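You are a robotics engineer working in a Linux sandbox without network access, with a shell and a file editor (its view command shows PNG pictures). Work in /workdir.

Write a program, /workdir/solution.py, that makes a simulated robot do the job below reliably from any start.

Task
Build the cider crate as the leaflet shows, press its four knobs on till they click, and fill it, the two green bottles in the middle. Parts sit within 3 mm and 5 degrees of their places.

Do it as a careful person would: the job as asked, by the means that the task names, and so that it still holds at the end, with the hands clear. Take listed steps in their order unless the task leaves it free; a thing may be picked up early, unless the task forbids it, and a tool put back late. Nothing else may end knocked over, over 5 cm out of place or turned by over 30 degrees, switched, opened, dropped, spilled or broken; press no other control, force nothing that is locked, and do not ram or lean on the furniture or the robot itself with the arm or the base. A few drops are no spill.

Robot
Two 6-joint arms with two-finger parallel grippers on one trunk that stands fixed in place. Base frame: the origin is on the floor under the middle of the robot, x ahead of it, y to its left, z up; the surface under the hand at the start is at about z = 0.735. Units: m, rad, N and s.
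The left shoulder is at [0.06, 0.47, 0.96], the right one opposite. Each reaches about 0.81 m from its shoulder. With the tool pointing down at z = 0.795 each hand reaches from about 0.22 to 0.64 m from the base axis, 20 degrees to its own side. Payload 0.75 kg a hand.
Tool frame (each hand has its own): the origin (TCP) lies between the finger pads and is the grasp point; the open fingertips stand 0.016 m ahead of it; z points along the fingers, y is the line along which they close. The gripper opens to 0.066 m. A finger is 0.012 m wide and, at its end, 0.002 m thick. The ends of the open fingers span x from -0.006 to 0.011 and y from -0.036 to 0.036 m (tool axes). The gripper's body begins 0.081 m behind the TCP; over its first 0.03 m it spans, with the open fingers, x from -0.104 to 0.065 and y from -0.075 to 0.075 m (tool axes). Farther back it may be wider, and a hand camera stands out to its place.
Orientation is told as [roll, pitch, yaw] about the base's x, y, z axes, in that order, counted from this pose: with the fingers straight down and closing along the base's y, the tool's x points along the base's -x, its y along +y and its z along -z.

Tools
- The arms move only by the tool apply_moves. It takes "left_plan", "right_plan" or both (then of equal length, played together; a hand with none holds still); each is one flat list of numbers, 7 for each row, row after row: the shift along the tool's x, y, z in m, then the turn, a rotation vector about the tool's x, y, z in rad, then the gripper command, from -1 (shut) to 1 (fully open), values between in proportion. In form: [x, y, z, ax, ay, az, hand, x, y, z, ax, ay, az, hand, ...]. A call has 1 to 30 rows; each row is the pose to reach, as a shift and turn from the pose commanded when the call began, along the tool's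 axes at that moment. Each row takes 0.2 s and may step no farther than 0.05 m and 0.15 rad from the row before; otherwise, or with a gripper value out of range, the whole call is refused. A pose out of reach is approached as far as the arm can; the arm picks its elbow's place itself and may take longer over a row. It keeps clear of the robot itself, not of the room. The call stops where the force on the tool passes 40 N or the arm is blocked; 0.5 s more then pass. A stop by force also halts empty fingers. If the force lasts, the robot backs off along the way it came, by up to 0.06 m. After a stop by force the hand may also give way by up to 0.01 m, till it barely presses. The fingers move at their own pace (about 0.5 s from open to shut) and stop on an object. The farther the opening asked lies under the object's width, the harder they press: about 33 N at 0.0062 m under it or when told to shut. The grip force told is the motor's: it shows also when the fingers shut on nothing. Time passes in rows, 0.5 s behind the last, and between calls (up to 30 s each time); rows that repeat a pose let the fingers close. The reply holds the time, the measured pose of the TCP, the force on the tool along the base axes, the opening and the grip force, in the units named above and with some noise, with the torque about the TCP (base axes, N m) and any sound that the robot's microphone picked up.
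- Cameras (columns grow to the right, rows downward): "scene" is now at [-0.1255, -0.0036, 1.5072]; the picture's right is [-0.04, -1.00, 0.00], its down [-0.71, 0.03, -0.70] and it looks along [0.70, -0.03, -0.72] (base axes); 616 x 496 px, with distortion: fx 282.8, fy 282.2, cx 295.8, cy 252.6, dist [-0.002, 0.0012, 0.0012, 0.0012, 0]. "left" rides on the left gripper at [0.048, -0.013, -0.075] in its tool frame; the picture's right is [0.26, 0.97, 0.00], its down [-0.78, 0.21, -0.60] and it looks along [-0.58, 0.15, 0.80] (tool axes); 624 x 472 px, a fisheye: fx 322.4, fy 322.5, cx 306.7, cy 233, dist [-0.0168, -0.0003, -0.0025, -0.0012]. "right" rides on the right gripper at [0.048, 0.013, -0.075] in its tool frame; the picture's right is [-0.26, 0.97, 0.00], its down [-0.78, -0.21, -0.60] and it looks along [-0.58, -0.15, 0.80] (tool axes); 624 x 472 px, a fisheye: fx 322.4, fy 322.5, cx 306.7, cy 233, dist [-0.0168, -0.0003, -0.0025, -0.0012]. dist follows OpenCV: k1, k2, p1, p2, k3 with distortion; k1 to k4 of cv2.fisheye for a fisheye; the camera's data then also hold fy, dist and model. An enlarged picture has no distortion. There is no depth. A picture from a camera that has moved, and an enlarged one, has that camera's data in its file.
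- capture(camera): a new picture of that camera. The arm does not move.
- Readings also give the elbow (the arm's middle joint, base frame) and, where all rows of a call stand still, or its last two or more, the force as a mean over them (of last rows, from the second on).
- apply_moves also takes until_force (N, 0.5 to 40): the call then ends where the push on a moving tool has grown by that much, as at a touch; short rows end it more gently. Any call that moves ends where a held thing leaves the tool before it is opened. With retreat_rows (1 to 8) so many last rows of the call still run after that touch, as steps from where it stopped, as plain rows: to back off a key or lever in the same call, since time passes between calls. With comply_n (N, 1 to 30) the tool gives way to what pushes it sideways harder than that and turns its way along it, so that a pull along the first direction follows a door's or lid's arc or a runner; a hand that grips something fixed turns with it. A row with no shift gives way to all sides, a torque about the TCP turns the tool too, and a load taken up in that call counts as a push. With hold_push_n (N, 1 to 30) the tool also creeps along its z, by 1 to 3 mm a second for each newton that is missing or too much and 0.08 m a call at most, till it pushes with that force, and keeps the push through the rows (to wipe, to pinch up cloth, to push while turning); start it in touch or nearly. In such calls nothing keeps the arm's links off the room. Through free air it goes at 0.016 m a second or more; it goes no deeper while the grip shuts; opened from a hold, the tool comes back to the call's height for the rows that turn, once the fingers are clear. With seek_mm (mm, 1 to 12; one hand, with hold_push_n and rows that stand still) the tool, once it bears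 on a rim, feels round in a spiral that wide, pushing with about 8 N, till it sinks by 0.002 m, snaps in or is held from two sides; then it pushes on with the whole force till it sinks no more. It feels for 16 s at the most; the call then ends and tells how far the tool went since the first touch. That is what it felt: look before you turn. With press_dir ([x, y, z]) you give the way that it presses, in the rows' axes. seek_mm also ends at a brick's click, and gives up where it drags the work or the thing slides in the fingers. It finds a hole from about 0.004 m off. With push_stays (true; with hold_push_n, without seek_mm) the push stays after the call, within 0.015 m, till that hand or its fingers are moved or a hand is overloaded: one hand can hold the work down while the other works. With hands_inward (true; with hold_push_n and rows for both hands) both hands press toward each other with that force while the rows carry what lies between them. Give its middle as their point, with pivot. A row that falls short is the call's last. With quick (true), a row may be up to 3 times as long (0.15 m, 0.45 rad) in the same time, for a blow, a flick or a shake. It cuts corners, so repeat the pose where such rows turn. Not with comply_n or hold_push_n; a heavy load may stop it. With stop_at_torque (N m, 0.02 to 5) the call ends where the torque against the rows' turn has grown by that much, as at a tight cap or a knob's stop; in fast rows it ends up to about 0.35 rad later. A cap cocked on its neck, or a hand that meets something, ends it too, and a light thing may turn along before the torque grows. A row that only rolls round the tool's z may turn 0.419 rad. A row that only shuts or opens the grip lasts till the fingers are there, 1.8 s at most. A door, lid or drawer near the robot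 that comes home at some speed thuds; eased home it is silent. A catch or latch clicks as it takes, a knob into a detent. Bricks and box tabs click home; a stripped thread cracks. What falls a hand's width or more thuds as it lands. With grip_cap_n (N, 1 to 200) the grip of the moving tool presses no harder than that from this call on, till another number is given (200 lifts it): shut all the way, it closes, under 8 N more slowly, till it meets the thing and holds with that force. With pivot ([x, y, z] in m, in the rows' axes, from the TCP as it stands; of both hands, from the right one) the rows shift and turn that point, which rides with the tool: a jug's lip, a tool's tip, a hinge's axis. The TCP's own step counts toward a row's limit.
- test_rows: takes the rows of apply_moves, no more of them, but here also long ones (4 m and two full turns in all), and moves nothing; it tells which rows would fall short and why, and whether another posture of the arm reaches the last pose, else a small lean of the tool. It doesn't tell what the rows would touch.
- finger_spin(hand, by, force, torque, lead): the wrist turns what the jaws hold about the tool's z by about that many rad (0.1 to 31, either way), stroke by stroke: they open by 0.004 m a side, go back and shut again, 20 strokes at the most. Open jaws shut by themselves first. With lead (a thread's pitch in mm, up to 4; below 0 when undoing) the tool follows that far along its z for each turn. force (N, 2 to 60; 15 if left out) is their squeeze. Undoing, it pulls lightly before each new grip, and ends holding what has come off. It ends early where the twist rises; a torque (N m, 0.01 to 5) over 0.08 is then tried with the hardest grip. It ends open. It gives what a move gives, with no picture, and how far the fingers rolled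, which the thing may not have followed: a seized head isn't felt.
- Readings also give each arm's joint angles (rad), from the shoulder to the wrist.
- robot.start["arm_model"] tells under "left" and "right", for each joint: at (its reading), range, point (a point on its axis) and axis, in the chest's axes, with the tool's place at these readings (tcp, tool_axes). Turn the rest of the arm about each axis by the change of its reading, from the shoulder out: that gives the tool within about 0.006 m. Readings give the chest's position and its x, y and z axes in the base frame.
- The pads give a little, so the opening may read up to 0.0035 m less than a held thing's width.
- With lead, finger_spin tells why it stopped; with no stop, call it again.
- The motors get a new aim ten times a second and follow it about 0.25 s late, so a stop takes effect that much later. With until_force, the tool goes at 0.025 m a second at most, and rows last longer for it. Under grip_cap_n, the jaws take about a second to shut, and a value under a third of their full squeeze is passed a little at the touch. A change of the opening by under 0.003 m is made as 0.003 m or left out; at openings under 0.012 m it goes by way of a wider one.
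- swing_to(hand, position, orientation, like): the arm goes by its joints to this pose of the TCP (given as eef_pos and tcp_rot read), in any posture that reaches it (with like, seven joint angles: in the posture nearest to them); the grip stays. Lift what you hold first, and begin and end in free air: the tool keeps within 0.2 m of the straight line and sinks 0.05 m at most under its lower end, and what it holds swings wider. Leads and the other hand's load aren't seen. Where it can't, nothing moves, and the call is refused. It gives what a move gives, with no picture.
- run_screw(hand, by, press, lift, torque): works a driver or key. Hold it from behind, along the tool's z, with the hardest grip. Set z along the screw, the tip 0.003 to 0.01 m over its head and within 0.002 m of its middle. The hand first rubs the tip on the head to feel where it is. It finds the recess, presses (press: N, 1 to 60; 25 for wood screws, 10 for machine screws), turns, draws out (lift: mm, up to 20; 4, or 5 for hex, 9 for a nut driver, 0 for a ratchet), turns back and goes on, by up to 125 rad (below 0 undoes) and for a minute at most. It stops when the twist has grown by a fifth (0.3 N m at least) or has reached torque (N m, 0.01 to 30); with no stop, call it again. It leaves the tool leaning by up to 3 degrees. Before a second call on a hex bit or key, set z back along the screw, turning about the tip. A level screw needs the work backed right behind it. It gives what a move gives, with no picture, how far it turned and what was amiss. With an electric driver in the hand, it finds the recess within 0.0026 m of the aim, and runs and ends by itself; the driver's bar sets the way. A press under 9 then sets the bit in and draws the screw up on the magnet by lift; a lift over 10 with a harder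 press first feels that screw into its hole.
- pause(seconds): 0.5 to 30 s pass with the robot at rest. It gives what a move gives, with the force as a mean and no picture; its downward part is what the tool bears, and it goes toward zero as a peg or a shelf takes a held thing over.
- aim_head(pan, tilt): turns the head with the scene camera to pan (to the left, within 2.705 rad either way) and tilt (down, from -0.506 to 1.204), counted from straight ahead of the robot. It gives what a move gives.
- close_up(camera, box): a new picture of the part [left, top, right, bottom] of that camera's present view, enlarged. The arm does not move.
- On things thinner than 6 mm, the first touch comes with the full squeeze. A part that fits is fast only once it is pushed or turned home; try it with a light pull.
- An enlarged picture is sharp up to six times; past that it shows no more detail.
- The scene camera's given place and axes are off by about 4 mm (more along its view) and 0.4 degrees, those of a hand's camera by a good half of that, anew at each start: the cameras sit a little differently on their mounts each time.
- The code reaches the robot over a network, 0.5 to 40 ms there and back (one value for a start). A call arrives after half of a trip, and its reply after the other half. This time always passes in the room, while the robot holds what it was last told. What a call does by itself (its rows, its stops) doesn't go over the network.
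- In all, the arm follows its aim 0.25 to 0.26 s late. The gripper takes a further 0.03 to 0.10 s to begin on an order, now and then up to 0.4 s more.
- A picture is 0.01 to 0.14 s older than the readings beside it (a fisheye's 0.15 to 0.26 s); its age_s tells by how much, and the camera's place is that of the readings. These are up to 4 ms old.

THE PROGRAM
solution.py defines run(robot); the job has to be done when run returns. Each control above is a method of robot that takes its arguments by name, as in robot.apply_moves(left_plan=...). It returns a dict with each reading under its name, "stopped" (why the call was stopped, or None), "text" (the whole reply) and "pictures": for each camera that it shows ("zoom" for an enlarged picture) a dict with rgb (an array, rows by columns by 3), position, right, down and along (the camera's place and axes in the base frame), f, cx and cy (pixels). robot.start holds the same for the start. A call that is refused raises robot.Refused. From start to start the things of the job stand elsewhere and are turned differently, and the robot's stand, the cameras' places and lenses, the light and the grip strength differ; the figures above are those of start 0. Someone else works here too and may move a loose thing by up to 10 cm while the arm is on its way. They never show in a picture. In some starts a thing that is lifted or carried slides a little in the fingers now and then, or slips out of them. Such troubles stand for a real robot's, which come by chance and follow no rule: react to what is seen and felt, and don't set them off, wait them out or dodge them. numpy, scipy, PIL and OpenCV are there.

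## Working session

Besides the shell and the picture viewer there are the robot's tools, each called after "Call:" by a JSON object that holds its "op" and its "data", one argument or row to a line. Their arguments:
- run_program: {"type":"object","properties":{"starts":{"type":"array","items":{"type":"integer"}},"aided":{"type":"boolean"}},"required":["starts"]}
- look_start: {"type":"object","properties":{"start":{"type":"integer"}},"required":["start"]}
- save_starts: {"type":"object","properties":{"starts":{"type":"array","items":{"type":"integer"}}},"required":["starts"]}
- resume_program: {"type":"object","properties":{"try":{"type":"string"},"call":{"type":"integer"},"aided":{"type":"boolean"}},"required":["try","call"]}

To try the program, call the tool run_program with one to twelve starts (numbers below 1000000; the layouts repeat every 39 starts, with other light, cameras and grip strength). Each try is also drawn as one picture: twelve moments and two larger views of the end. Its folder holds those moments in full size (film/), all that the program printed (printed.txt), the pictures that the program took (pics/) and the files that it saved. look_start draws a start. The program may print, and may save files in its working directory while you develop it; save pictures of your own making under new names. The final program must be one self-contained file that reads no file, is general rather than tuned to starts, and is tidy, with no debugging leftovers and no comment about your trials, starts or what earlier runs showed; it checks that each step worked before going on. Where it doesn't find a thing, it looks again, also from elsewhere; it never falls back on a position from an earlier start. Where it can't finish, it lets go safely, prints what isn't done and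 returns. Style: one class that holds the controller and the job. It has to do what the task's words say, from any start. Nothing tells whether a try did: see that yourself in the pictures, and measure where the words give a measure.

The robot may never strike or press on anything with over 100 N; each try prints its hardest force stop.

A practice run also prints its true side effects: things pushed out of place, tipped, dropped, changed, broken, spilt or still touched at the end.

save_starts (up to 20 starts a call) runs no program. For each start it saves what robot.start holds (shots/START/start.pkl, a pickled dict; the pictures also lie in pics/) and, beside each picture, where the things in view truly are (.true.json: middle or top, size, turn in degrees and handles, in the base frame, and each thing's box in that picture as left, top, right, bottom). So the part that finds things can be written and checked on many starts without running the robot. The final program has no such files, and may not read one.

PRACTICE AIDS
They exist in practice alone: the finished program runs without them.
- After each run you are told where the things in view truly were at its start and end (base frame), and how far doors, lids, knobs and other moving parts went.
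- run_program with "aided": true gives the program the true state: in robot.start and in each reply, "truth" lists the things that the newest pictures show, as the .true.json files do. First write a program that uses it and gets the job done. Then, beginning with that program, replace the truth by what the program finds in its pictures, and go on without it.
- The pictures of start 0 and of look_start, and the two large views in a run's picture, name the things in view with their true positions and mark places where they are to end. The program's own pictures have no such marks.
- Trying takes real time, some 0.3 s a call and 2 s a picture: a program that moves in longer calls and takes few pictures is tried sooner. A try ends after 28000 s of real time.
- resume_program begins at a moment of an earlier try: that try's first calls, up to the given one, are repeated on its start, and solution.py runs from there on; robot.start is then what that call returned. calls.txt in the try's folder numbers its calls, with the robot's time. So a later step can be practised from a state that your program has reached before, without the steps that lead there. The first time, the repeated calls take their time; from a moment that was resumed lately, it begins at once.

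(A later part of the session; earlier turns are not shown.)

```bash
cd /workdir; cat src/p1_geometry.py
```

```text
"""Build the cider crate with two soft arms, guided by a model that is fitted to the pictures.

Every part has a model made of blocks and cones. The same models predict the edges that a
camera should see (to measure poses), and tell whether a hand has room (to plan moves).
Lengths are in metres, angles in radians; a pose is a 4 x 4 matrix in the base frame.
"""
from contextlib import suppress
from copy import copy, deepcopy
from functools import lru_cache
from itertools import product
from types import SimpleNamespace as Record

import cv2
import numpy as np
from scipy.optimize import linear_sum_assignment
from scipy.spatial.transform import Rotation

TABLE = 0.735
HANDS = ("left", "right")
UP = np.array([0.0, 0.0, 1.0])
DOWN = np.diag([-1.0, 1.0, -1.0])       # tool axes at roll = pitch = yaw = 0
EDGE_NOISE = 1.5                        # pixels; generous, since neighbouring samples err alike

# The kit. A part's origin is the middle of its underside, its x runs along its length.
FLOOR_TOP, BOARD_TOP, POST_TOP = 0.014, 0.0735, 0.100
POST_X, POST_Y, SLOT_X, CELL_X, CELL_Y = 0.110, 0.076, 0.034, 0.068, 0.034
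SLAT_WIDTH, SLAT_HEIGHT = 0.022, 0.018
SLAT_LENGTH = {"long": 0.246, "short": 0.178}
DIVIDER_HEIGHT, RACK_BED = 0.060, 0.008
KNOB_HEIGHT, KNOB_RADIUS = 0.024, 0.011
BOTTLE_HEIGHT, BOTTLE_RADIUS = 0.169, 0.0276

# Rough colours in top light; only the sense of the step across an edge is relied on.
RED, WOOD, POST, GREEN = (106, 70, 70), (222, 196, 142), (190, 143, 95), (88, 155, 118)
WHITE, YELLOW, HOLE = (225, 225, 228), (222, 190, 70), (30, 25, 18)
GOLD, BRASS = (225, 192, 105), (165, 125, 50)
BROWN_GLASS, GREEN_GLASS, RACK, METAL = (66, 34, 26), (42, 72, 40), (125, 88, 58), (48, 48, 56)


# ---------------------------------------------------------------- poses

def turn(vector):
    return Rotation.from_rotvec(np.asarray(vector, float)).as_matrix()


def turn_of(matrix):
    return Rotation.from_matrix(matrix[:3, :3]).as_rotvec()


def about(axis, angles):
    """Rotations about the x (0), y (1) or z (2) axis."""
    angles = np.asarray(angles, float)
    a, b = (axis + 1) % 3, (axis + 2) % 3
    result = np.zeros(angles.shape + (3, 3))
    result[..., axis, axis] = 1
    result[..., a, a] = result[..., b, b] = np.cos(angles)
    result[..., b, a], result[..., a, b] = np.sin(angles), -np.sin(angles)
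    return result


def pose(place=(0, 0, 0), axes=np.eye(3)):
    place = np.asarray(place, float)
    result = np.zeros(np.broadcast_shapes(place.shape[:-1], axes.shape[:-2]) + (4, 4))
    result[..., :3, :3], result[..., :3, 3], result[..., 3, 3] = axes, place, 1
    return result


def upright(x, y, z, yaw=0.0):
    return pose(np.stack(np.broadcast_arrays(x, y, z), -1), about(2, yaw))


def inverse(a):
    return pose(-a[:3, :3].T @ a[:3, 3], a[:3, :3].T)


def carry(a, points):
    """Points of a frame in the frame above it; with many poses, all points for each of them."""
    place = a[:3, 3] if a.ndim == 2 else a[..., None, :3, 3]
    return np.asarray(points, float) @ a[..., :3, :3].swapaxes(-1, -2) + place


def shifted(a, by):
    return pose(a[..., :3, 3] + by, a[..., :3, :3])


def raised(a, by):
    return shifted(a, np.multiply.outer(by, UP))


def twist(a):
    return np.concatenate([a[:3, 3], turn_of(a)])


def untwist(six):
    return pose(six[:3], turn(six[3:]))


def yaw_of(a):
    """Heading of a pose, taken from its y axis so that it also holds for a leaning tool."""
    return np.arctan2(-a[..., 0, 1], a[..., 1, 1])


def tilt_of(a):
    return np.arccos(np.clip(a[2, 2], -1, 1))


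def wrap(angle, period=2 * np.pi):
    return (angle + period / 2) % period - period / 2


def length(vectors):
    return np.linalg.norm(vectors, axis=-1)


def unit(vectors):
    return vectors / np.maximum(length(vectors), 1e-12)[..., None]


# ---------------------------------------------------------------- shapes

CORNERS = np.array(list(product((0, 1), repeat=3)))
BLOCK_EDGES = [(a, b) for a in range(8) for b in range(a) if a ^ b in (1, 2, 4)]
BLOCK_FACES = [np.flatnonzero(CORNERS[:, axis] == side) for axis in range(3) for side in (0, 1)]


def block(low, high, colour):
    """A box between two opposite corners."""
    return np.where(CORNERS, np.maximum(low, high), np.minimum(low, high)).astype(float), colour


def wedge(first, second, colour):
    """A block between two level rectangles, each given as (x0, x1, y0, y1, z)."""
    ends = (first, second)
    return np.array([(ends[k][i], ends[k][2 + j], ends[k][4]) for i, j, k in CORNERS]), colour


def lathe(profile, colour, x=0.0, y=0.0):
    """A body round an upright axis, from (radius, height) points, as a list of cones."""
    return [(x, y, z0, max(z1, z0 + 1e-4), r0, r1, *colour)
            for (r0, z0), (r1, z1) in zip(profile, profile[1:])]


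def shape(blocks=(), cones=()):
    """Collect blocks and cones with their face planes and with samples along their edges."""
    cones = np.array(cones, float).reshape(-1, 9)
    normals, offsets, points, tangents = [], [], [np.zeros((0, 3))], [np.zeros((0, 3))]
    for corners, _ in blocks:
        for face in BLOCK_FACES:
            a, b, c, d = corners[face]
            normal = unit(np.cross(d - a, c - b))
            normal *= np.sign(normal @ (corners[face].mean(0) - corners.mean(0)))
            normals.append(normal)
            offsets.append((corners @ normal).max())
        for a, b in BLOCK_EDGES:
            span = corners[b] - corners[a]
            count = int(round(length(span) / 0.004))
            points.append(corners[a] + np.outer((np.arange(count) + 0.5) / max(count, 1), span))
            tangents.append(np.tile(unit(span), (count, 1)))
    rims = {(x, y, round(z, 3), r): z for x, y, z0, z1, r0, r1 in cones[:, :6]
            for z, r in ((z0, r0), (z1, r1)) if r > 0.002}
    for (x, y, _, radius), z in rims.items():
        angle = np.linspace(0, 2 * np.pi, int(10 + radius * 1100), endpoint=False)
        cos, sin, flat = np.cos(angle), np.sin(angle), np.zeros_like(angle)
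        points.append(np.stack([x + radius * cos, y + radius * sin, z + flat], 1))
        tangents.append(np.stack([-sin, cos, flat], 1))
    points = np.concatenate(points)
    low, high = points.min(0), points.max(0)
    return Record(normals=np.reshape(normals, (-1, 6, 3)), offsets=np.reshape(offsets, (-1, 6)),
                  colours=np.array([colour for _, colour in blocks], float), cones=cones,
                  corners=[corners for corners, _ in blocks], points=points,
                  tangents=np.concatenate(tangents), low=low, high=high,
                  middle=(low + high) / 2, radius=length(high - low) / 2 + 0.002)


def slat_shape(kind, colour):
    half, width = SLAT_LENGTH[kind] / 2, SLAT_WIDTH / 2
    holes = [cone for x in (0.013 - half, half - 0.013) for profile in
             ([(0, -0.0002), (0.0055, -0.0001)], [(0.0055, SLAT_HEIGHT), (0, SLAT_HEIGHT)])
             for cone in lathe(profile, HOLE, x)]
    return shape([block((-half, -width, 0), (half, width, SLAT_HEIGHT), colour)], holes)


def slat_on_edge(kind, colour):
    half, width = SLAT_LENGTH[kind] / 2, SLAT_HEIGHT / 2
    return shape([block((-half, -width, 0), (half, width, SLAT_WIDTH), colour)])


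def crate_shape():
    waist = BOARD_TOP - 0.030
    blocks = [block((-0.125, -0.09, 0), (0.125, 0.09, FLOOR_TOP), WOOD),
              block((-0.098, -0.003, FLOOR_TOP), (0.098, 0.003, waist), WOOD)]
    blocks += [block((a, -0.003, waist), (b, 0.003, BOARD_TOP), WOOD)
               for a, b in ((-0.098, -0.0376), (-0.0304, 0.0304), (0.0376, 0.098))]
    post = [(0.005, FLOOR_TOP), (0.005, POST_TOP - 0.004), (0.0025, POST_TOP), (0, POST_TOP)]
    return shape(blocks, [cone for x in (-POST_X, POST_X) for y in (-POST_Y, POST_Y)
                          for cone in lathe(post, POST, x, y)])


def bottle_shape(colour):
    glass = [(0.026, 0), (BOTTLE_RADIUS, 0.003), (BOTTLE_RADIUS, 0.0985), (0.0144, 0.130),
             (0.0122, 0.140), (0.012, 0.1617)]
    cap = [(0, 0.1616), (0.0139, 0.1617), (0.0137, 0.1684), (0, BOTTLE_HEIGHT)]
    return shape(cones=lathe(glass, colour) + lathe(cap[:3], BRASS) + lathe(cap[2:], GOLD))


SHAPES = {
    "crate": crate_shape(),
    "long": slat_shape("long", WOOD),
    "short": slat_shape("short", GREEN),
    "long on edge": slat_on_edge("long", WOOD),
    "short on edge": slat_on_edge("short", GREEN),
    "divider": shape([block((-0.064, -0.003, 0.030), (0.064, 0.003, DIVIDER_HEIGHT), WHITE),
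                      block((-0.064, -0.003, 0), (-0.0036, 0.003, 0.030), WHITE),
                      block((0.0036, -0.003, 0), (0.064, 0.003, 0.030), WHITE)]),
    "knob": shape(cones=lathe([(0, 0), (KNOB_RADIUS, 0), (KNOB_RADIUS, 0.0197),
                               (0.007, KNOB_HEIGHT), (0, KNOB_HEIGHT)], YELLOW)),
    "brown": bottle_shape(BROWN_GLASS),
    "green": bottle_shape(GREEN_GLASS),
    "rack": shape([block((-0.035, -0.048, 0), (0.035, 0.048, RACK_BED), RACK)] +
                  [block((x - 0.005, -0.043, RACK_BED), (x + 0.005, 0.043, 0.023), RACK)
                   for x in (-0.022, 0.022)]),
    "leaflet": shape([wedge((-0.212, 0.212, 0, 0.164, 0), (-0.212, 0.212, 0.156, 0.164, 0.26), WHITE)]),
}


@lru_cache(maxsize=None)
def hand_shape(opening_mm):
    """The fingers, their rail, the wrist, the camera and its housing, in the tool frame."""
    blocks = [block((-0.024, -0.075, -0.115), (0.030, 0.075, -0.081), METAL),
              block((-0.024, -0.026, -0.215), (0.028, 0.026, -0.115), METAL),
              block((-0.106, -0.028, -0.135), (-0.024, 0.028, -0.081), METAL),
              block((0.030, -0.030, -0.115), (0.066, 0.030, -0.066), METAL)]
    sections = np.array([(-0.0014, 0.0085, 0, 0.0018, 0.016), (-0.0125, 0.020, 0.0017, 0.014, -0.030),
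                         (-0.017, 0.024, 0.002, 0.036, -0.046), (-0.024, 0.027, 0.002, 0.042, -0.081)])
    sections[:, 2:4] += opening_mm / 2000
    fingers = [wedge(*(sections[k:k + 2] * (1, 1, side, side, 1)), METAL)
               for k in range(3) for side in (-1, 1)]
    form = shape(fingers + blocks)
    exact = form.points[:, 2] > -0.018      # only the fingers' ends are modelled well enough to fit
    form.points, form.tangents = form.points[exact], form.tangents[exact]
    return form


def link_shape(span, half_width):
    return shape([block((-half_width, -half_width, -0.03), (half_width, half_width, span), METAL)])


def body_of(form, where, kind=None):
    """A rigid body. One with a carrier rides along with it, at its seat in the carrier's frame."""
    return Record(kind=kind, shape=form, pose=where, carrier=None, seat=None,
                  glass=None, on_edge=False, site=None, moves=0, pressed=False)


def ride_along(bodies):
    for body in bodies:
        if body.carrier:
            body.pose = body.carrier.pose @ body.seat


def hit_shape(form, origin, rays):
    """Distance, shape-frame normal and colour where each ray first meets the shape."""
    depth = np.full(len(rays), np.inf)
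    normal, colour = np.zeros((len(rays), 3)), np.zeros((len(rays), 3))
    index = np.arange(len(rays))
    with np.errstate(divide="ignore", invalid="ignore"):
        if len(form.normals):
            slope = (rays @ form.normals.reshape(-1, 3).T).reshape(len(rays), -1, 6)
            reach = (form.offsets - form.normals @ origin) / slope
            entries = np.where(slope < 0, reach, -np.inf)
            enter, leave = entries.max(2), np.where(slope >= 0, reach, np.inf).min(2)
            enter = np.where((enter < leave) & (enter > 0), enter, np.inf)
            best = enter.argmin(1)
            depth, colour = enter[index, best], form.colours[best]
            normal = form.normals[best, entries[index, best].argmax(1)]
        if len(form.cones):
            x, y, z0, z1, r0, r1 = form.cones[:, :6].T
            flare = (r1 - r0) / (z1 - z0)
            ox, oy, radius = origin[0] - x, origin[1] - y, r0 + flare * (origin[2] - z0)
            dx, dy, dz = rays[:, :1], rays[:, 1:2], rays[:, 2:]
            a = dx * dx + dy * dy - (flare * dz) ** 2
            b = ox * dx + oy * dy - flare * dz * radius
            root = np.sqrt(b * b - a * (ox * ox + oy * oy - radius * radius))
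            reach = np.stack([(-b - root) / a, (-b + root) / a])
            z = origin[2] + reach * dz
            reach = np.where((z >= z0) & (z <= z1) & (reach > 0), reach, np.inf).min(0)
            best = reach.argmin(1)
            reach = reach[index, best]
            nearer = np.flatnonzero(reach < depth)
            best = best[nearer]
            radial = unit(origin[:2] + reach[nearer, None] * rays[nearer, :2] - form.cones[best, :2])
            normal[nearer] = unit(np.column_stack([radial, -flare[best]]))
            depth[nearer], colour[nearer] = reach[nearer], form.cones[best, 6:]
    return depth, normal, colour


def cast(bodies, origin, rays, rims=None):
    """Distance, shaded colour and body number (-1: the table) that each ray meets first.

    rims is a map of the heights below which the bodies form pits, which are the darker the deeper.
    """
    depth = np.where(rays[:, 2] < -1e-6, (TABLE - origin[2]) / np.minimum(rays[:, 2], -1e-6), 9.0)
    colour, owner = np.tile(np.array(RED, float), (len(rays), 1)), np.full(len(rays), -1)
    for number, body in enumerate(bodies):
        to_middle = carry(body.pose, body.shape.middle) - origin
        along = rays @ to_middle
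        near = np.flatnonzero(to_middle @ to_middle - along ** 2 < body.shape.radius ** 2)
        if not len(near):
            continue
        axes = body.pose[:3, :3]
        reach, normal, paint = hit_shape(body.shape, carry(inverse(body.pose), origin),
                                         rays[near] @ axes)
        won = reach < depth[near]
        light = 0.68 + 0.32 * (normal[won] @ axes[2])
        near = near[won]
        if rims is not None:
            points = origin + reach[won, None] * rays[near] + 0.004 * normal[won] @ axes.T
            light *= 0.15 + 0.85 * np.exp(np.minimum(points[:, 2] - read_map(rims, points), 0) / 0.015)
        depth[near], colour[near], owner[near] = reach[won], paint[won] * light[:, None], number
    return depth, colour, owner


def outline(form, eye):
    """Samples of all edges of a shape, with the flanks of its cones as seen from the eye."""
    points, tangents = [form.points], [form.tangents]
    for x, y, z0, z1, r0, r1 in form.cones[form.cones[:, 3] - form.cones[:, 2] > 0.003, :6]:
        away = np.hypot(eye[0] - x, eye[1] - y)
        grazing = (r0 + (r1 - r0) / (z1 - z0) * (eye[2] - z0)) / max(away, 1e-6)
        if abs(grazing) < 1:
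            count = max(1, int((z1 - z0) / 0.003))
            for side in (-1, 1):
                angle = np.arctan2(eye[1] - y, eye[0] - x) + side * np.arccos(grazing)
                a, b = (np.array([x + r * np.cos(angle), y + r * np.sin(angle), z])
                        for r, z in ((r0, z0), (r1, z1)))
                points.append(a + np.outer((np.arange(count) + 0.5) / count, b - a))
                tangents.append(np.tile(unit(b - a), (count, 1)))
    return np.concatenate(points), np.concatenate(tangents)


# ---------------------------------------------------------------- cameras

def camera_pose(picture):
    axes = np.column_stack([picture["right"], picture["down"], picture["along"]])
    return pose(picture["position"], Rotation.from_matrix(axes).as_matrix())


def project(picture, points):
    """Pixels of points that are given in the camera's frame."""
    x, y, z = np.moveaxis(points, -1, 0)
    if picture.get("model") == "fisheye":
        radius = np.maximum(np.hypot(x, y), 1e-9)
        angle = np.minimum(np.arctan2(radius, z), 1.4)
        gain = angle * np.polyval([*picture["dist"][::-1], 1], angle * angle) / radius
        x, y = x * gain, y * gain
    else:
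        z = np.maximum(z, 1e-3)
        x, y = x / z, y / z
        if "dist" in picture:
            k1, k2, p1, p2, k3 = picture["dist"]
            square = np.minimum(x * x + y * y, 4.0)
            gain = np.polyval([k3, k2, k1, 1], square)
            x, y = (x * gain + 2 * p1 * x * y + p2 * (square + 2 * x * x),
                    y * gain + 2 * p2 * x * y + p1 * (square + 2 * y * y))
    return np.stack([picture["cx"] + picture["f"] * x,
                     picture["cy"] + picture.get("fy", picture["f"]) * y], -1)


def in_picture(picture, points, pixels, border=4):
    rows, columns = picture["rgb"].shape[:2]
    return ((pixels[..., 0] > border) & (pixels[..., 0] < columns - 1 - border) &
            (pixels[..., 1] > border) & (pixels[..., 1] < rows - 1 - border) &
            (points[..., 2] > 0.55 * length(points)))


def sample(image, pixels):
    """The image's values at a 2-d array of pixels."""
    return cv2.remap(image, pixels.astype(np.float32), None, cv2.INTER_LINEAR,
                     borderMode=cv2.BORDER_REPLICATE)


def hue(colours):
    """What is left of colours when their brightness is taken out; shade does not change it."""
    logs = 330 * np.log(colours + 25)
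    return logs - logs.mean(-1, keepdims=True)


def expected_edges(view, targets, reach):
    """The edges of the targets that a view should show, each with the evidence across it.

    The evidence is the picture's colour step, in the sense that the model predicts, at every
    pixel within `reach` of the predicted place.
    """
    eye = view.body.pose @ view.mount
    back, origin = inverse(eye), eye[:3, 3]
    parts = [outline(body.shape, carry(inverse(body.pose), origin)) for body in targets]
    owner = np.concatenate([np.full(len(p), k) for k, (p, _) in enumerate(parts)])
    local = np.concatenate([p for p, _ in parts])
    points = np.concatenate([carry(b.pose, p) for b, (p, _) in zip(targets, parts)])
    tangents = np.concatenate([t @ b.pose[:3, :3].T for b, (_, t) in zip(targets, parts)])
    rays, away = unit(points - origin), length(points - origin)
    across = np.cross(rays, tangents)
    seen = carry(back, points)
    keep = np.flatnonzero(in_picture(view.picture, seen, project(view.picture, seen)) &
                          (length(across) > 0.25))
    bodies = view.things + view.robot
    keep = keep[cast(bodies, origin, rays[keep])[0] > away[keep] - 0.001]
    aside = unit(across[keep]) * 2.0 / view.picture["f"]
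    sides = [cast(bodies, origin, unit(rays[keep] + sign * aside), view.rims) for sign in (1, -1)]
    contrast, tint = sides[0][1] - sides[1][1], hue(sides[0][1]) - hue(sides[1][1])
    tint *= length(tint)[:, None] > 40
    clearness = np.maximum(length(contrast), length(tint))
    usable = (clearness > 28) & (np.minimum(sides[0][0], sides[1][0]) > away[keep] - 0.012)
    others = [link for link in view.robot if all(link is not body for body in targets)]
    for sign in (1, -1):
        depth, _, link = cast(others, origin, unit(rays[keep] + sign * 4 * aside))
        usable &= (link < 0) | (depth > away[keep] - 0.003)
    keep, aside, contrast, tint, clearness = (values[usable] for values in (keep, aside, contrast, tint, clearness))
    if not len(keep):
        return None
    pixels = project(view.picture, seen[keep])
    along = unit(project(view.picture, carry(back, points[keep] + 1e-4 * tangents[keep])) - pixels)
    normals = along[:, ::-1] * (1, -1)
    outward = project(view.picture, carry(back, points[keep] + 1e-2 * aside)) - pixels
    normals *= np.sign((outward * normals).sum(1))[:, None]
    line = pixels[:, None] + np.arange(-reach - 1, reach + 2)[:, None] * normals[:, None]
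    colours = sum(sample(view.image, line + k * along[:, None]) for k in (-1.2, 0, 1.2)) / 3
    evidence = 0.0
    for values, sense, noise in ((colours, contrast, 0.0), (hue(colours), tint, 2.5)):
        steps = (values[:, 2:] - values[:, :-2]) / 2
        step = np.einsum("nsc,nc->ns", steps, unit(sense))
        evidence = np.maximum(evidence, (step - noise) * (step > 0.6 * length(steps)))
    return Record(view=view, owner=owner[keep], local=local[keep], pixels=pixels, normals=normals,
                  evidence=evidence, contrast=clearness, across=unit(aside),
                  worth=np.minimum(clearness / 110, 1) ** 2)


def edge_offsets(edges, targets, slots):
    """How far the model's edges now lie from where they were sampled, and the derivatives."""
    view = edges.view
    eye = view.body.pose @ view.mount
    poses = np.array([body.pose for body in targets])[edges.owner]
    points = np.einsum("nij,nj->ni", poses[:, :3, :3], edges.local) + poses[:, :3, 3]
    probes = carry(inverse(eye), points + np.vstack([np.zeros(3), 1e-5 * np.eye(3)])[:, None])
    moved = ((project(view.picture, probes) - edges.pixels) * edges.normals).sum(2)
    slope = ((moved[1:] - moved[0]) / 1e-5).T
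    jacobian = np.zeros((len(points), 6 * len(slots)))
    for number, body in [(-1, view.body), *enumerate(targets)]:
        if id(body) not in slots:
            body = body.carrier
        if id(body) in slots:
            rows = edges.owner == number if number >= 0 else slice(None)
            lever = np.cross(points[rows] - body.pose[:3, 3], slope[rows])
            change = np.hstack([slope[rows] @ body.pose[:3, :3], lever @ body.pose[:3, :3]])
            jacobian[rows, slots[id(body)]] += change if number >= 0 else -change
    return moved[0], jacobian


def belief(body, spread, base=None, expected=None):
    """A prior: the body's pose (relative to base, if given) with a spread along its own axes.

    The spread is six standard deviations or a covariance matrix.
    """
    if expected is None:
        expected = body.pose.copy() if base is None else inverse(base.pose) @ body.pose
    root = np.diag(spread) if np.ndim(spread) == 1 else np.linalg.cholesky(spread)
    return Record(body=body, base=base, expected=expected, weight=np.linalg.inv(root))


def belief_terms(beliefs, slots):
    """Information matrix and gradient of the priors."""
    size = 6 * len(slots)
    information, gradient = np.zeros((size, size)), np.zeros(size)
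    for prior in beliefs:
        relative = prior.body.pose if prior.base is None else inverse(prior.base.pose) @ prior.body.pose
        jacobian = np.zeros((6, size))
        if id(prior.body) in slots:
            jacobian[:, slots[id(prior.body)]] = np.eye(6)
        if id(prior.base) in slots:
            back = relative[:3, :3].T
            lever = back @ np.cross(relative[:3, 3], np.eye(3))
            jacobian[:, slots[id(prior.base)]] = -np.block([[back, lever], [np.zeros((3, 3)), back]])
        jacobian = prior.weight @ jacobian
        information += jacobian.T @ jacobian
        gradient += jacobian.T @ prior.weight @ twist(inverse(prior.expected) @ relative)
    return information, gradient


def edge_peaks(edges, reach):
    """Place and strength (0 to 1) of the local maxima of the evidence."""
    before, here, after = edges.evidence[:, :-2], edges.evidence[:, 1:-1], edges.evidence[:, 2:]
    strength = np.clip(here / (2.0 + 0.07 * edges.contrast[:, None]), 0, 1)
    strength *= (here > before) & (here >= after) & (strength > 0.3)
    refined = 0.5 * (before - after) / np.minimum(before - 2 * here + after, -1e-6)
    return np.arange(1 - reach, reach) + np.clip(refined, -0.5, 0.5), strength


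def search_step(views, targets, slots, beliefs, reach):
    """Coarse stage: the step of the free bodies after which most edges meet some evidence."""
    sets = [e for e in (expected_edges(view, targets, reach) for view in views) if e]
    if not sets:
        return np.zeros(6 * len(slots))
    jacobian = np.vstack([edge_offsets(edges, targets, slots)[1] for edges in sets])
    strength = np.vstack([edge_peaks(edges, reach)[1] for edges in sets]).astype(np.float32)
    worth = np.concatenate([edges.worth for edges in sets])[:, None]
    thinned = slice(None, None, 1 + len(strength) // 500)
    jacobian, strength, worth = jacobian[thinned], strength[thinned], worth[thinned]
    information, gradient = belief_terms(beliefs, slots)
    centre = -np.linalg.solve(information, gradient)
    mean, scatter = centre, 2.0 * np.linalg.inv(information)
    draws, rows = np.random.default_rng(0), np.arange(len(strength))[:, None]
    tries = np.zeros((1, len(mean)))
    for width in np.geomspace(reach / 5, 1.0, 7):
        distance = np.arange(strength.shape[1])
        closeness = np.exp(-0.5 * ((distance[:, None] - distance) / width) ** 2).astype(np.float32)
        support = np.pad(worth * np.minimum(strength @ closeness, 1), ((0, 0), (1, 1)))
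        tries = np.vstack([tries[:20], draws.multivariate_normal(mean, scatter, 1200, method="eigh")])
        columns = np.clip(np.rint(jacobian @ tries.T).astype(int) + reach, 0, 2 * reach)
        surprise = (((tries - centre) @ information) * (tries - centre)).sum(1)
        tries = tries[np.argsort(0.3 * surprise - support[rows, columns].sum(0))[:60]]
        mean, scatter = tries[:15].mean(0), 0.85 * np.cov(tries.T) + 0.15 * scatter
    return tries[0]


def fit_poses(views, targets, beliefs, reaches=(16,)):
    """Fit the bodies that have beliefs, so that the targets' edges match the views.

    Returns the covariance of each free body and, for each target, how many edge samples were
    expected and how many of them were found, with those of its riders. The counts are matrices,
    by the direction in which the samples hold the target; faint samples count for less.
    """
    free = list({id(body): body for prior in beliefs for body in (prior.base, prior.body) if body}.values())
    slots = {id(body): slice(6 * k, 6 * k + 6) for k, body in enumerate(free)}

    def take(step):
        for body in free:
            body.pose = body.pose @ untwist(step[slots[id(body)]])
        ride_along(body for body in targets if id(body) not in slots)

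    for reach in reaches:
        take(search_step(views, targets, slots, beliefs, reach))
    for reach, gates in ((8, (5, 4, 3, 2.5)), (4, (2.5, 2, 1.6, 1.6))):
        sets = [e for e in (expected_edges(view, targets, reach) for view in views) if e]
        peaks = [edge_peaks(edges, reach) for edges in sets]
        for gate in gates:
            information, gradient = belief_terms(beliefs, slots)
            expected, found = np.zeros((2, len(targets), 3, 3))
            for edges, (places, strengths) in zip(sets, peaks):
                moved, jacobian = edge_offsets(edges, targets, slots)
                misses = moved[:, None] - places
                weights = strengths * np.maximum(1 - (misses / gate) ** 2, 0) ** 2
                chosen = np.arange(len(moved)), weights.argmax(1)
                weighted = jacobian.T * weights[chosen] * edges.worth / EDGE_NOISE ** 2
                information += weighted @ jacobian
                gradient += weighted @ misses[chosen]
                holds = np.einsum("n,ni,nj->nij", edges.worth, edges.across, edges.across)
                np.add.at(expected, edges.owner, holds)
                np.add.at(found, edges.owner, holds * (weights[chosen] > 0.1)[:, None, None])
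            take(-np.linalg.solve(information, gradient))
    scatter = np.linalg.inv(information)
    groups = {id(body): [other is body or other.carrier is body for other in targets] for body in targets}
    return Record(expected={key: expected[group].sum(0) for key, group in groups.items()},
                  found={key: found[group].sum(0) for key, group in groups.items()},
                  scatter={key: scatter[slot, slot] for key, slot in slots.items()})


def refit(fit, views, group, starts, beliefs):
    """Fit the first body of a group anew from each start, and keep a pose that shows clearly better.

    beliefs is called at each start for the priors. Returns the fit that goes with the pose kept.
    """
    def support(result):
        return np.trace(result.found[id(body)] - 0.4 * result.expected[id(body)])

    body = group[0]
    best, place = support(fit) + 0.12 * np.trace(fit.expected[id(body)]) + 3, body.pose
    for body.pose in starts if agreement(fit, body) < 0.75 else ():
        ride_along(group[1:])
        other = fit_poses(views, group, beliefs(), (30, 12))
        if support(other) > best:
            fit, best, place = other, support(other), body.pose
    body.pose = place
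    return fit


def agreement(fit, body):
    """The share of a body's edges that were found, in the direction in which it is least."""
    found, expected = (counts[id(body)] + 3 * np.eye(3) for counts in (fit.found, fit.expected))
    return np.linalg.eigvals(np.linalg.solve(expected, found)).real.min()


def confirmed(fit, body):
    found, expected = np.trace(fit.found[id(body)]), np.trace(fit.expected[id(body)])
    return found > max(6, 0.5 * expected) and agreement(fit, body) > 0.42


def refuted(fit, body):
    return agreement(fit, body) < 0.33
```

```bash
cd /workdir; cat src/p2_finding.py src/p3_arms.py; cat dev/lg
```

```text
# ---------------------------------------------------------------- finding things by colour

CELL = 0.002                                        # side of a cell of the maps of the table
MAP_CORNER, MAP_SIZE = np.array([0.05, -0.95]), (500, 950)
MAP_POINTS = MAP_CORNER + CELL * np.moveaxis(np.indices(MAP_SIZE), 0, -1)

# What shows each kind from above: colour, half length, half width, height and least match.
MARKS = {
    "leaflet": ("white", 0.205, 0.008, 0.005, 0.20),
    "crate": ("warm", 0.125, 0.090, 0.014, 0.45),
    "long": ("warm", 0.123, 0.013, 0.015, 0.40),
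    "short": ("green", 0.089, 0.013, 0.015, 0.40),
    "divider": ("white", 0.066, 0.006, 0.062, 0.30),
    "bottle": ("warm", 0.014, 0.014, 0.166, 0.35),
    "knob": ("yellow", 0.012, 0.012, 0.014, 0.30),
}
ROUND = ("bottle", "knob")


def colour_masks(image):
    """Which pixels have the colours of the kit, once the picture is balanced on the table."""
    def hues(colours):
        red, green, blue = np.moveaxis(np.log(colours + 8), -1, 0)
        return red - green, blue - green, colours.max(-1)

    redness, blueness, level = hues(image)
    table = image[(redness > 0.22) & (blueness > -0.2) & (level > 50)]
    if len(table) > 5000:
        redness, blueness, level = hues(image * (RED / np.median(table, 0)).astype(np.float32))
    return {"table": (redness > 0.2) & (blueness > -0.15) & (level > 78),
            "warm": (np.abs(redness - 0.1) < 0.23) & (blueness < -0.06) & (level > 110),
            "yellow": (np.abs(redness - 0.1) < 0.25) & (blueness < -0.5) & (level > 90),
            "green": (redness < -0.2) & (blueness > -0.4) & (level > 70),
            "white": (np.abs(redness) < 0.15) & (blueness > -0.07) & (level > 120)}


def colour_map(views, colour, height):
    """Where a level plane shows the colour and no known thing or arm is in the way."""
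    points = np.dstack([MAP_POINTS, np.full(MAP_SIZE, TABLE + height)])
    result = np.zeros(MAP_SIZE, bool)
    for view in views:
        eye = view.body.pose @ view.mount
        seen = carry(inverse(eye), points)
        pixels = project(view.picture, seen)
        shown = sample(colour_masks(view.image)[colour].astype(np.float32), pixels) > 0.5
        shown &= in_picture(view.picture, seen, pixels, 1) & ~result
        rays = points[shown] - eye[:3, 3]
        depth, _, owner = cast(view.things + view.robot, eye[:3, 3], unit(rays))
        shown[shown] = (owner < 0) | (depth > length(rays) + 0.03)
        result |= shown
    return result


def sightings(views, kind, table, count):
    """The likeliest places of things of a kind that stand on the table, the best one first."""
    colour, half_length, half_width, height, least = MARKS[kind]
    shown = colour_map(views, colour, height).astype(np.float32)
    rim = 0.007
    half = int((np.hypot(half_length, half_width) + 2 * rim) / CELL)
    offsets = CELL * (np.moveaxis(np.indices((2 * half + 1,) * 2), 0, -1) - half)
    best, best_yaw = np.zeros((2, *MAP_SIZE))
    for yaw in [0.0] if kind in ROUND else np.radians(np.arange(-180, 0, 4)):
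        local = np.abs(offsets @ about(2, yaw)[:2, :2])
        outside = (length(local) - half_length if kind in ROUND else
                   (local - (half_length, half_width)).max(-1))
        inner, ring = outside < 0, (outside > 0.002) & (outside < 0.002 + rim)
        match = cv2.filter2D(shown, -1, (inner / inner.sum() - ring / ring.sum()).astype(np.float32))
        best_yaw[match > best] = yaw
        best = np.maximum(match, best)
    best *= table > 0.01
    places = []
    while len(places) < count and best.max() > least:
        cell = np.unravel_index(best.argmax(), MAP_SIZE)
        places.append(upright(*MAP_POINTS[cell], TABLE, best_yaw[cell]))
        local = np.abs((MAP_POINTS - MAP_POINTS[cell]) @ places[-1][:2, :2])
        best[(local < (half_length + 0.008, half_width + 0.008)).all(-1)] = 0
    return places


def glass_colour(views, bottle):
    """Whether a bottle is green or brown, from its neck and shoulder."""
    angle, height = np.meshgrid(np.linspace(0, 2 * np.pi, 24), np.linspace(0.10, 0.155, 12))
    radius = np.interp(height, (0.099, 0.138), (BOTTLE_RADIUS, 0.012))
    points = carry(bottle.pose, np.dstack([radius * np.cos(angle), radius * np.sin(angle), height]))
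    votes = 0
    for view in views:
        eye = view.body.pose @ view.mount
        seen, rays = carry(inverse(eye), points), (points - eye[:3, 3]).reshape(-1, 3)
        pixels = project(view.picture, seen)
        clear = cast(view.things + view.robot, eye[:3, 3], unit(rays))[0] > length(rays) - 0.002
        colours = sample(view.image, pixels)[in_picture(view.picture, seen, pixels) &
                                             clear.reshape(angle.shape)]
        votes += np.sign(colours[:, 1] - colours[:, 0]).sum()
    return "green" if votes > 0 else "brown"


def table_top(view):
    """Map of how far inside the table's edge each cell lies; the table stands square to the robot."""
    shown = colour_map([view], "table", 0)
    rows = slice(175, 350)
    for _ in range(2):
        columns = best_stretch(shown[rows].mean(0))
        rows = best_stretch(shown[:, columns].mean(1))
    inside = np.zeros(MAP_SIZE, np.uint8)
    inside[rows, columns] = 1
    return CELL * cv2.distanceTransform(inside, cv2.DIST_L2, 5)


def best_stretch(shares):
    """The run of a map's rows or columns in which a good share of the cells is marked."""
    total = np.cumsum(shares - 0.3)
    end = (total - np.minimum.accumulate(total)).argmax()
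    return slice(total[:end + 1].argmin() + 1, end + 1)


# ---------------------------------------------------------------- arms

UPPER_ARM, FOREARM, HAND, CRANK = 0.3059, 0.300, 0.1997, 0.1957
FULL_OPENING = 0.066
FARTHEST = 0.592                        # from shoulder to wrist
EASY_BURDEN, TOP_BURDEN = 10.0, 10.7    # N m; past the second the shoulder's motor cannot lift
JOINT_LOW = np.array([-2.0, -1.6, 0.3, -2.4, 0.22, -2.9])
JOINT_HIGH = np.array([2.0, 1.2, 2.7, 2.4, 2.1, 2.9])
STIFFNESS = np.array([43.0, 265.0, 227.0, 10.4, 37.0, 10.4])        # N m per rad

# The robot's platform under its arms, the gap that the robot keeps to it, and the hand's corners.
PLATFORM, SHYNESS = np.array(list(product((0, 0.16), (-0.7, 0.7), [0.82]))), 0.02
KNUCKLES = np.array([(x, side * y, z) for side in (-1, 1) for x, y, z in (
    (-0.024, 0.075, -0.081), (0.030, 0.075, -0.081), (0.066, 0.030, -0.066), (-0.106, 0.028, -0.081))])

# An arm's errors: six joint offsets, a shift of its base, a lasting offset of the tool, and a
# passing one that holds only near the posture and load at which it was seen.
ERROR_SPREAD = np.array([0.02, 0.025, 0.03, 0.05, 0.05, 0.05] + [0.005] * 3 +
                        [0.003] * 3 + [0.03] * 3 + [0.0012] * 3 + [0.005] * 3)
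PASSING = slice(15, 21)


def link_poses(arm, joints):
    """Poses of upper arm, forearm and tool, as the joint readings have them."""
    q = np.moveaxis(joints, -1, 0)
    swing = about(2, q[0])
    upper, fore = swing @ about(1, q[1] + CRANK), swing @ about(1, q[1] + q[2])
    tool = fore @ about(2, q[3]) @ about(1, q[4]) @ about(2, q[5])
    elbow = arm.shoulder + UPPER_ARM * upper[..., 2]
    return (pose(arm.shoulder, upper), pose(elbow, fore),
            pose(elbow + FOREARM * fore[..., 2] + HAND * tool[..., 2], tool))


def wrist_of(arm, tools):
    return tools[..., :3, 3] - HAND * tools[..., :3, 2] - arm.shoulder


def joints_of(arm, tools):
    """The joint readings at which the tool reads these poses; the arm stretches if out of reach."""
    x, y, z = np.moveaxis(wrist_of(arm, tools), -1, 0)
    square = x * x + y * y + z * z
    bend = np.arccos(np.clip((square - UPPER_ARM ** 2 - FOREARM ** 2) / (2 * UPPER_ARM * FOREARM), -1, 1))
    lean = (np.arctan2(np.hypot(x, y), z) -
            np.arctan2(FOREARM * np.sin(bend), UPPER_ARM + FOREARM * np.cos(bend)))
    swing = np.arctan2(y, x)
    m = (about(2, swing) @ about(1, lean + bend)).swapaxes(-1, -2) @ tools[..., :3, :3]
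    return np.stack([swing, lean - CRANK, bend + CRANK, np.arctan2(m[..., 1, 2], m[..., 0, 2]),
                     np.arccos(np.clip(m[..., 2, 2], -1, 1)),
                     np.arctan2(m[..., 2, 1], -m[..., 2, 0])], -1)


def true_tool(arm, joints, errors):
    tool = link_poses(arm, joints + errors[:6])[2]
    return shifted(tool, errors[6:9]) @ untwist(errors[9:15] + errors[PASSING])


def joints_for(arm, tools):
    """The joint readings at which the tool truly has these poses, as far as its errors are known."""
    errors = arm.errors
    tools = shifted(tools, -errors[6:9]) @ inverse(untwist(errors[9:15] + errors[PASSING]))
    return joints_of(arm, tools) - errors[:6]


def error_slopes(arm):
    """How the tool's true pose, along its own axes, depends on the arm's errors."""
    back = inverse(true_tool(arm, arm.joints, arm.errors))
    return np.array([twist(back @ true_tool(arm, arm.joints, arm.errors + 1e-6 * change))
                     for change in np.eye(len(arm.errors))]).T / 1e-6


def joint_lag(arm, joints, headings, load):
    """How far the aim must lead the joints to bear gravity, friction and a load (N, downward)."""
    _, fore, tool = link_poses(arm, joints)
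    nudged = link_poses(arm, joints[:, None] + 1e-6 * np.eye(6))[2]
    lever = (nudged[..., 2, 3] - tool[:, None, 2, 3]) / 1e-6
    hand_out = -lever[:, 2] - FOREARM * length(fore[:, :2, 2])
    outer = -lever[:, 2] - 0.7 * hand_out
    whole = lever[:, 2] - lever[:, 1] + 0.55 * outer + 0.035 * hand_out
    sag = lever * (0, 0, 0, 0.029, 0.018, 0)
    sag[:, 1], sag[:, 2] = -0.042 * whole - 0.004, 0.022 - 0.105 * outer
    friction = np.tile((0.0017, 0.006, 0.006, 0.0027, 0.0032, 0.0025), (len(joints), 1))
    friction[:, 1] += 0.020 * whole + 0.4 * abs(load * lever[:, 1]) / STIFFNESS[1] * (load > 0)
    return sag + headings * friction + load * lever / STIFFNESS


def gentle_joints(arm, frame, goal, span):
    """Joint readings that bring a frame on the tool close to its goal, sparing stiff joints.

    Turning the shoulder or elbow back through its friction jolts the hand, so the wrist makes
    up for them where a little height and tilt are the only price. span weighs the heading.
    """
    joints = joints_for(arm, goal @ inverse(frame))
    nearby = [true_tool(arm, joints + 1e-6 * change, arm.errors) @ frame for change in np.eye(6)]
    slopes = np.array([(*(near - goal)[:3, 3], *turn_of(near @ inverse(goal))) for near in nearby])
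    slopes = (slopes * (1, 1, 0.4, 0.06, 0.06, span)).T / 1e-6
    options = []
    for shoulder, elbow in product((False, True), repeat=2):
        still = np.array([False, shoulder, elbow, False, False, False])
        change = still * (arm.joints - joints)
        change[~still] = np.linalg.lstsq(slopes[:, ~still], -slopes @ change, rcond=None)[0]
        reversing = (joints + change - arm.joints) * arm.headings < -1e-6
        jolt = reversing[1:3] @ (0.001, 0.0005) + 0.02 * np.abs(joints + change - arm.joints)[1:3].sum()
        options.append((length(slopes @ change) + jolt, joints + change))
    return min(options, key=lambda option: option[0])[1]


def burden(arm, tools, load):
    """The moment on the shoulder, from the arm's own weight and from a load in N."""
    wrist = wrist_of(arm, tools)
    out = length(wrist[..., :2])
    bend = np.arccos(np.minimum(length(wrist) / (UPPER_ARM + FOREARM), 1))
    elbow = UPPER_ARM * np.sin(np.arctan2(out, wrist[..., 2]) - bend)
    tip = out + HAND * (tools[..., :2, 2] * wrist[..., :2]).sum(-1) / out
    return 8.47 * elbow + 7.52 * out + (3.92 + load) * tip - 0.11


def stretch(arm, tools, load):
    """The cost of reaching so far with a load: 0 when easy, infinite when it is too much."""
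    away, moment = length(wrist_of(arm, tools)), burden(arm, tools, load)
    cost = (np.maximum(away - 0.55, 0) / 0.024) ** 2 + (np.maximum(moment - EASY_BURDEN, 0) / 0.4) ** 2
    return np.where((away < FARTHEST) & (moment < TOP_BURDEN), cost, np.inf)


def strain(arm, tools, load):
    """How awkward tool poses are for an arm: by reach, by the joints' ranges and by the platform."""
    joints = joints_for(arm, tools)
    slack = np.minimum(joints - JOINT_LOW, JOINT_HIGH - joints) / (0.3, 0.2, 0.3, 1.3, 0.35, 1.2)
    gap, near = np.ones(slack.shape[:-1]), tools[..., 0, 3] < 0.36
    corners = carry(link_poses(arm, joints[near])[2], KNUCKLES) - PLATFORM.max(0) - SHYNESS
    gap[near] = corners.max(-1).min(-1) / 0.015
    slack = np.concatenate([slack, gap[..., None]], -1)
    cost = (np.clip(1 - slack, 0, None) ** 2).sum(-1) + stretch(arm, tools, load)
    return np.where((slack.min(-1) < 0) | (joints[..., 2] < CRANK + 0.4), np.inf, cost)


def tool_at(place, yaw, lean=0.0):
    """A tool pose whose fingers lean from straight down toward the heading yaw."""
    return pose(place, about(2, yaw) @ about(1, -np.asarray(lean)) @ DOWN)


def sweep(arm, start, end, step):
    """Tool poses from one pose to another, by the way round that the wrist can roll."""
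    bearings = [np.arctan2(*wrist_of(arm, tool)[1::-1]) for tool in (start, end)]
    rolls = [wrap(yaw_of(tool) - bearing) for tool, bearing in zip((start, end), bearings)]
    spin = rolls[1] + bearings[1] - rolls[0] - bearings[0]
    rest = turn_of(start[:3, :3].T @ about(2, -spin) @ end[:3, :3])
    shift = end[:3, 3] - start[:3, 3]
    count = int(np.ceil(max(length(shift), 0.22 * np.hypot(spin, length(rest)), 1e-6) / step))
    share = np.arange(1, count + 1)[:, None] / count
    return pose(start[:3, 3] + share * shift,
                about(2, share[:, 0] * spin) @ start[:3, :3] @ turn(share * rest))


def within_reach(arm, tools, reach):
    """The poses, drawn in level toward the shoulder wherever the wrist would be too far out."""
    wrist = wrist_of(arm, tools)
    allowed = np.sqrt(np.maximum(reach ** 2 - wrist[..., 2] ** 2, 0.01))
    excess = np.maximum(length(wrist[..., :2]) - allowed, 0)
    return shifted(tools, -excess[..., None] * unit(wrist * (1, 1, 0)))


def within_strength(arm, tools, load):
    """The poses, drawn in level toward the shoulder wherever it could not lift the load."""
    too_much = burden(arm, tools, load) > TOP_BURDEN - 0.02
    for _ in range(3):
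        excess = too_much * (burden(arm, tools, load) - TOP_BURDEN + 0.3) / 25
        tools = shifted(tools, -excess[..., None] * unit(wrist_of(arm, tools) * (1, 1, 0)))
    return tools


def slowed(arm, joints):
    """Rows of joint readings, with more put in wherever a burdened shoulder has to rise."""
    rows = [arm.joints]
    for row in joints:
        step = row - rows[-1]
        spare = TOP_BURDEN + 0.2 - burden(arm, link_poses(arm, rows[-1])[2], arm.load)
        count = 1 + int(max(-step[1], 0) / max(0.02 * spare, 0.005))
        rows += [row - step * k / count for k in reversed(range(count))]
    return np.array(rows[1:])


# ---------------------------------------------------------------- room to move

MARGINS = np.array([0.0, 0.002, 0.004, 0.008, 0.014, 0.022])
CROWDING = np.array([np.inf, 3.0, 1.5, 0.7, 0.3, 0.1, 0.0])     # cost by the number of margins kept


def solids(form):
    """Point sets whose hulls together cover a shape; cones come in slices."""
    angle = np.linspace(0, 2 * np.pi, 12, endpoint=False)
    circle = 1.02 * np.column_stack([np.cos(angle), np.sin(angle), 0 * angle])
    result = []
    for corners in form.corners:
        lower, upper = corners[0::2], corners[1::2]
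        count = 1 + int(length((upper - lower)[:, :2]).max() / 0.01)
        result += [np.vstack([lower + (upper - lower) * (k + j) / count for j in (0, 1)])
                   for k in range(count)]
    for x, y, z0, z1, r0, r1 in form.cones[:, :6]:
        count = 1 + int(min(abs(r1 - r0), z1 - z0) / 0.004)
        rims = [(x, y, z0 + (z1 - z0) * k / count) + (r0 + (r1 - r0) * k / count) * circle
                for k in range(count + 1)]
        result += [np.vstack(pair) for pair in zip(rims, rims[1:])]
    return result


def height_maps(bodies):
    """For each of the margins, the height below which a point comes too near to a body or the robot."""
    top = np.zeros(MAP_SIZE, np.float32)
    pieces = [PLATFORM] + [carry(body.pose, solid) for body in bodies for solid in solids(body.shape)]
    for piece in sorted(pieces, key=lambda points: points[:, 2].max()):
        cells = np.rint(16 * (piece[:, 1::-1] - MAP_CORNER[::-1]) / CELL).astype(np.int32)
        cv2.fillConvexPoly(top, cv2.convexHull(cells), piece[:, 2].max(), shift=4)
    maps = [np.maximum(top, np.float32(TABLE - 0.001))]
    for margin, more in zip(MARGINS[1:], np.diff(MARGINS)):
        radius = round(more / CELL)
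        disc = np.hypot(*np.indices((2 * radius + 1,) * 2) - radius) < radius + 0.3
        top = cv2.dilate(top, disc.astype(np.uint8))
        maps.append(np.maximum(top + np.float32(0.3 * margin), maps[0]))
    return np.array(maps)


def read_map(maps, points):
    cells = np.rint((points[..., :2] - MAP_CORNER) / CELL).astype(int)
    return maps[..., cells[..., 0].clip(0, MAP_SIZE[0] - 1), cells[..., 1].clip(0, MAP_SIZE[1] - 1)]


def crowding(maps, points):
    """Cost of how near each set of points comes to the bodies: infinite where it touches one."""
    return CROWDING[(points[..., 2] > read_map(maps, points)).all(-1).sum(0)]


def skin(form, spacing=0.012):
    """Points all over a shape's surface, close enough that no post can pass between them."""
    points = [form.points[::2]]
    for corners, face in product(form.corners, BLOCK_FACES):
        a, b, c, d = corners[face]
        u, v = (np.linspace(0, 1, 2 + int(length(side) / spacing))[:, None] for side in (b - a, c - a))
        near, far = a + u * (b - a), c + u * (d - c)
        points.append((near + v[:, None] * (far - near)).reshape(-1, 3))
    points = np.concatenate(points)
    return points[np.unique(np.rint(points / (spacing / 2)), axis=0, return_index=True)[1]]


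@lru_cache(maxsize=None)
def hand_skin(opening_mm):
    """Points on the hand, and across the root of the fingers, where no post can enter."""
    root = shape([block((-0.02, -0.02, -0.062), (0.026, 0.02, -0.06), METAL)])
    return np.vstack([skin(hand_shape(opening_mm)), skin(root)])


def arm_points(arm, tools, opening):
    """Points of the hand and along the forearm's underside, for each pose of the tool."""
    fore = link_poses(arm, joints_for(arm, tools) + arm.errors[:6])[1]
    under = [(0.036, y, z) for y in (-0.025, 0, 0.025) for z in np.linspace(0.1, FOREARM + 0.03, 12)]
    return np.concatenate([carry(tools, hand_skin(round(1000 * opening))), carry(fore, under)], -2)
#!/bin/bash
# usage: dev/lg RUN_startN from to [pattern-to-drop] [width]
d=$(ls -d /workdir/runs/$1* | head -1)
awk -v a=$2 -v b=$3 '{ if (match($0,/^\[[0-9]+/)) n=substr($0,2,RLENGTH-1)+0; if (n>=a && n<=b) print }' $d/log.txt | sed -E 's/ +/ /g; s/\[ /[/g; s/ \]/]/g; s/\(left hand\).*//; s/\(right hand\).*//; s/ tilt 0.0//g; s/ 0.7350//g; s/ yaw//g' | grep -vE "${4:-^$}" | cut -c1-${5:-150}
```

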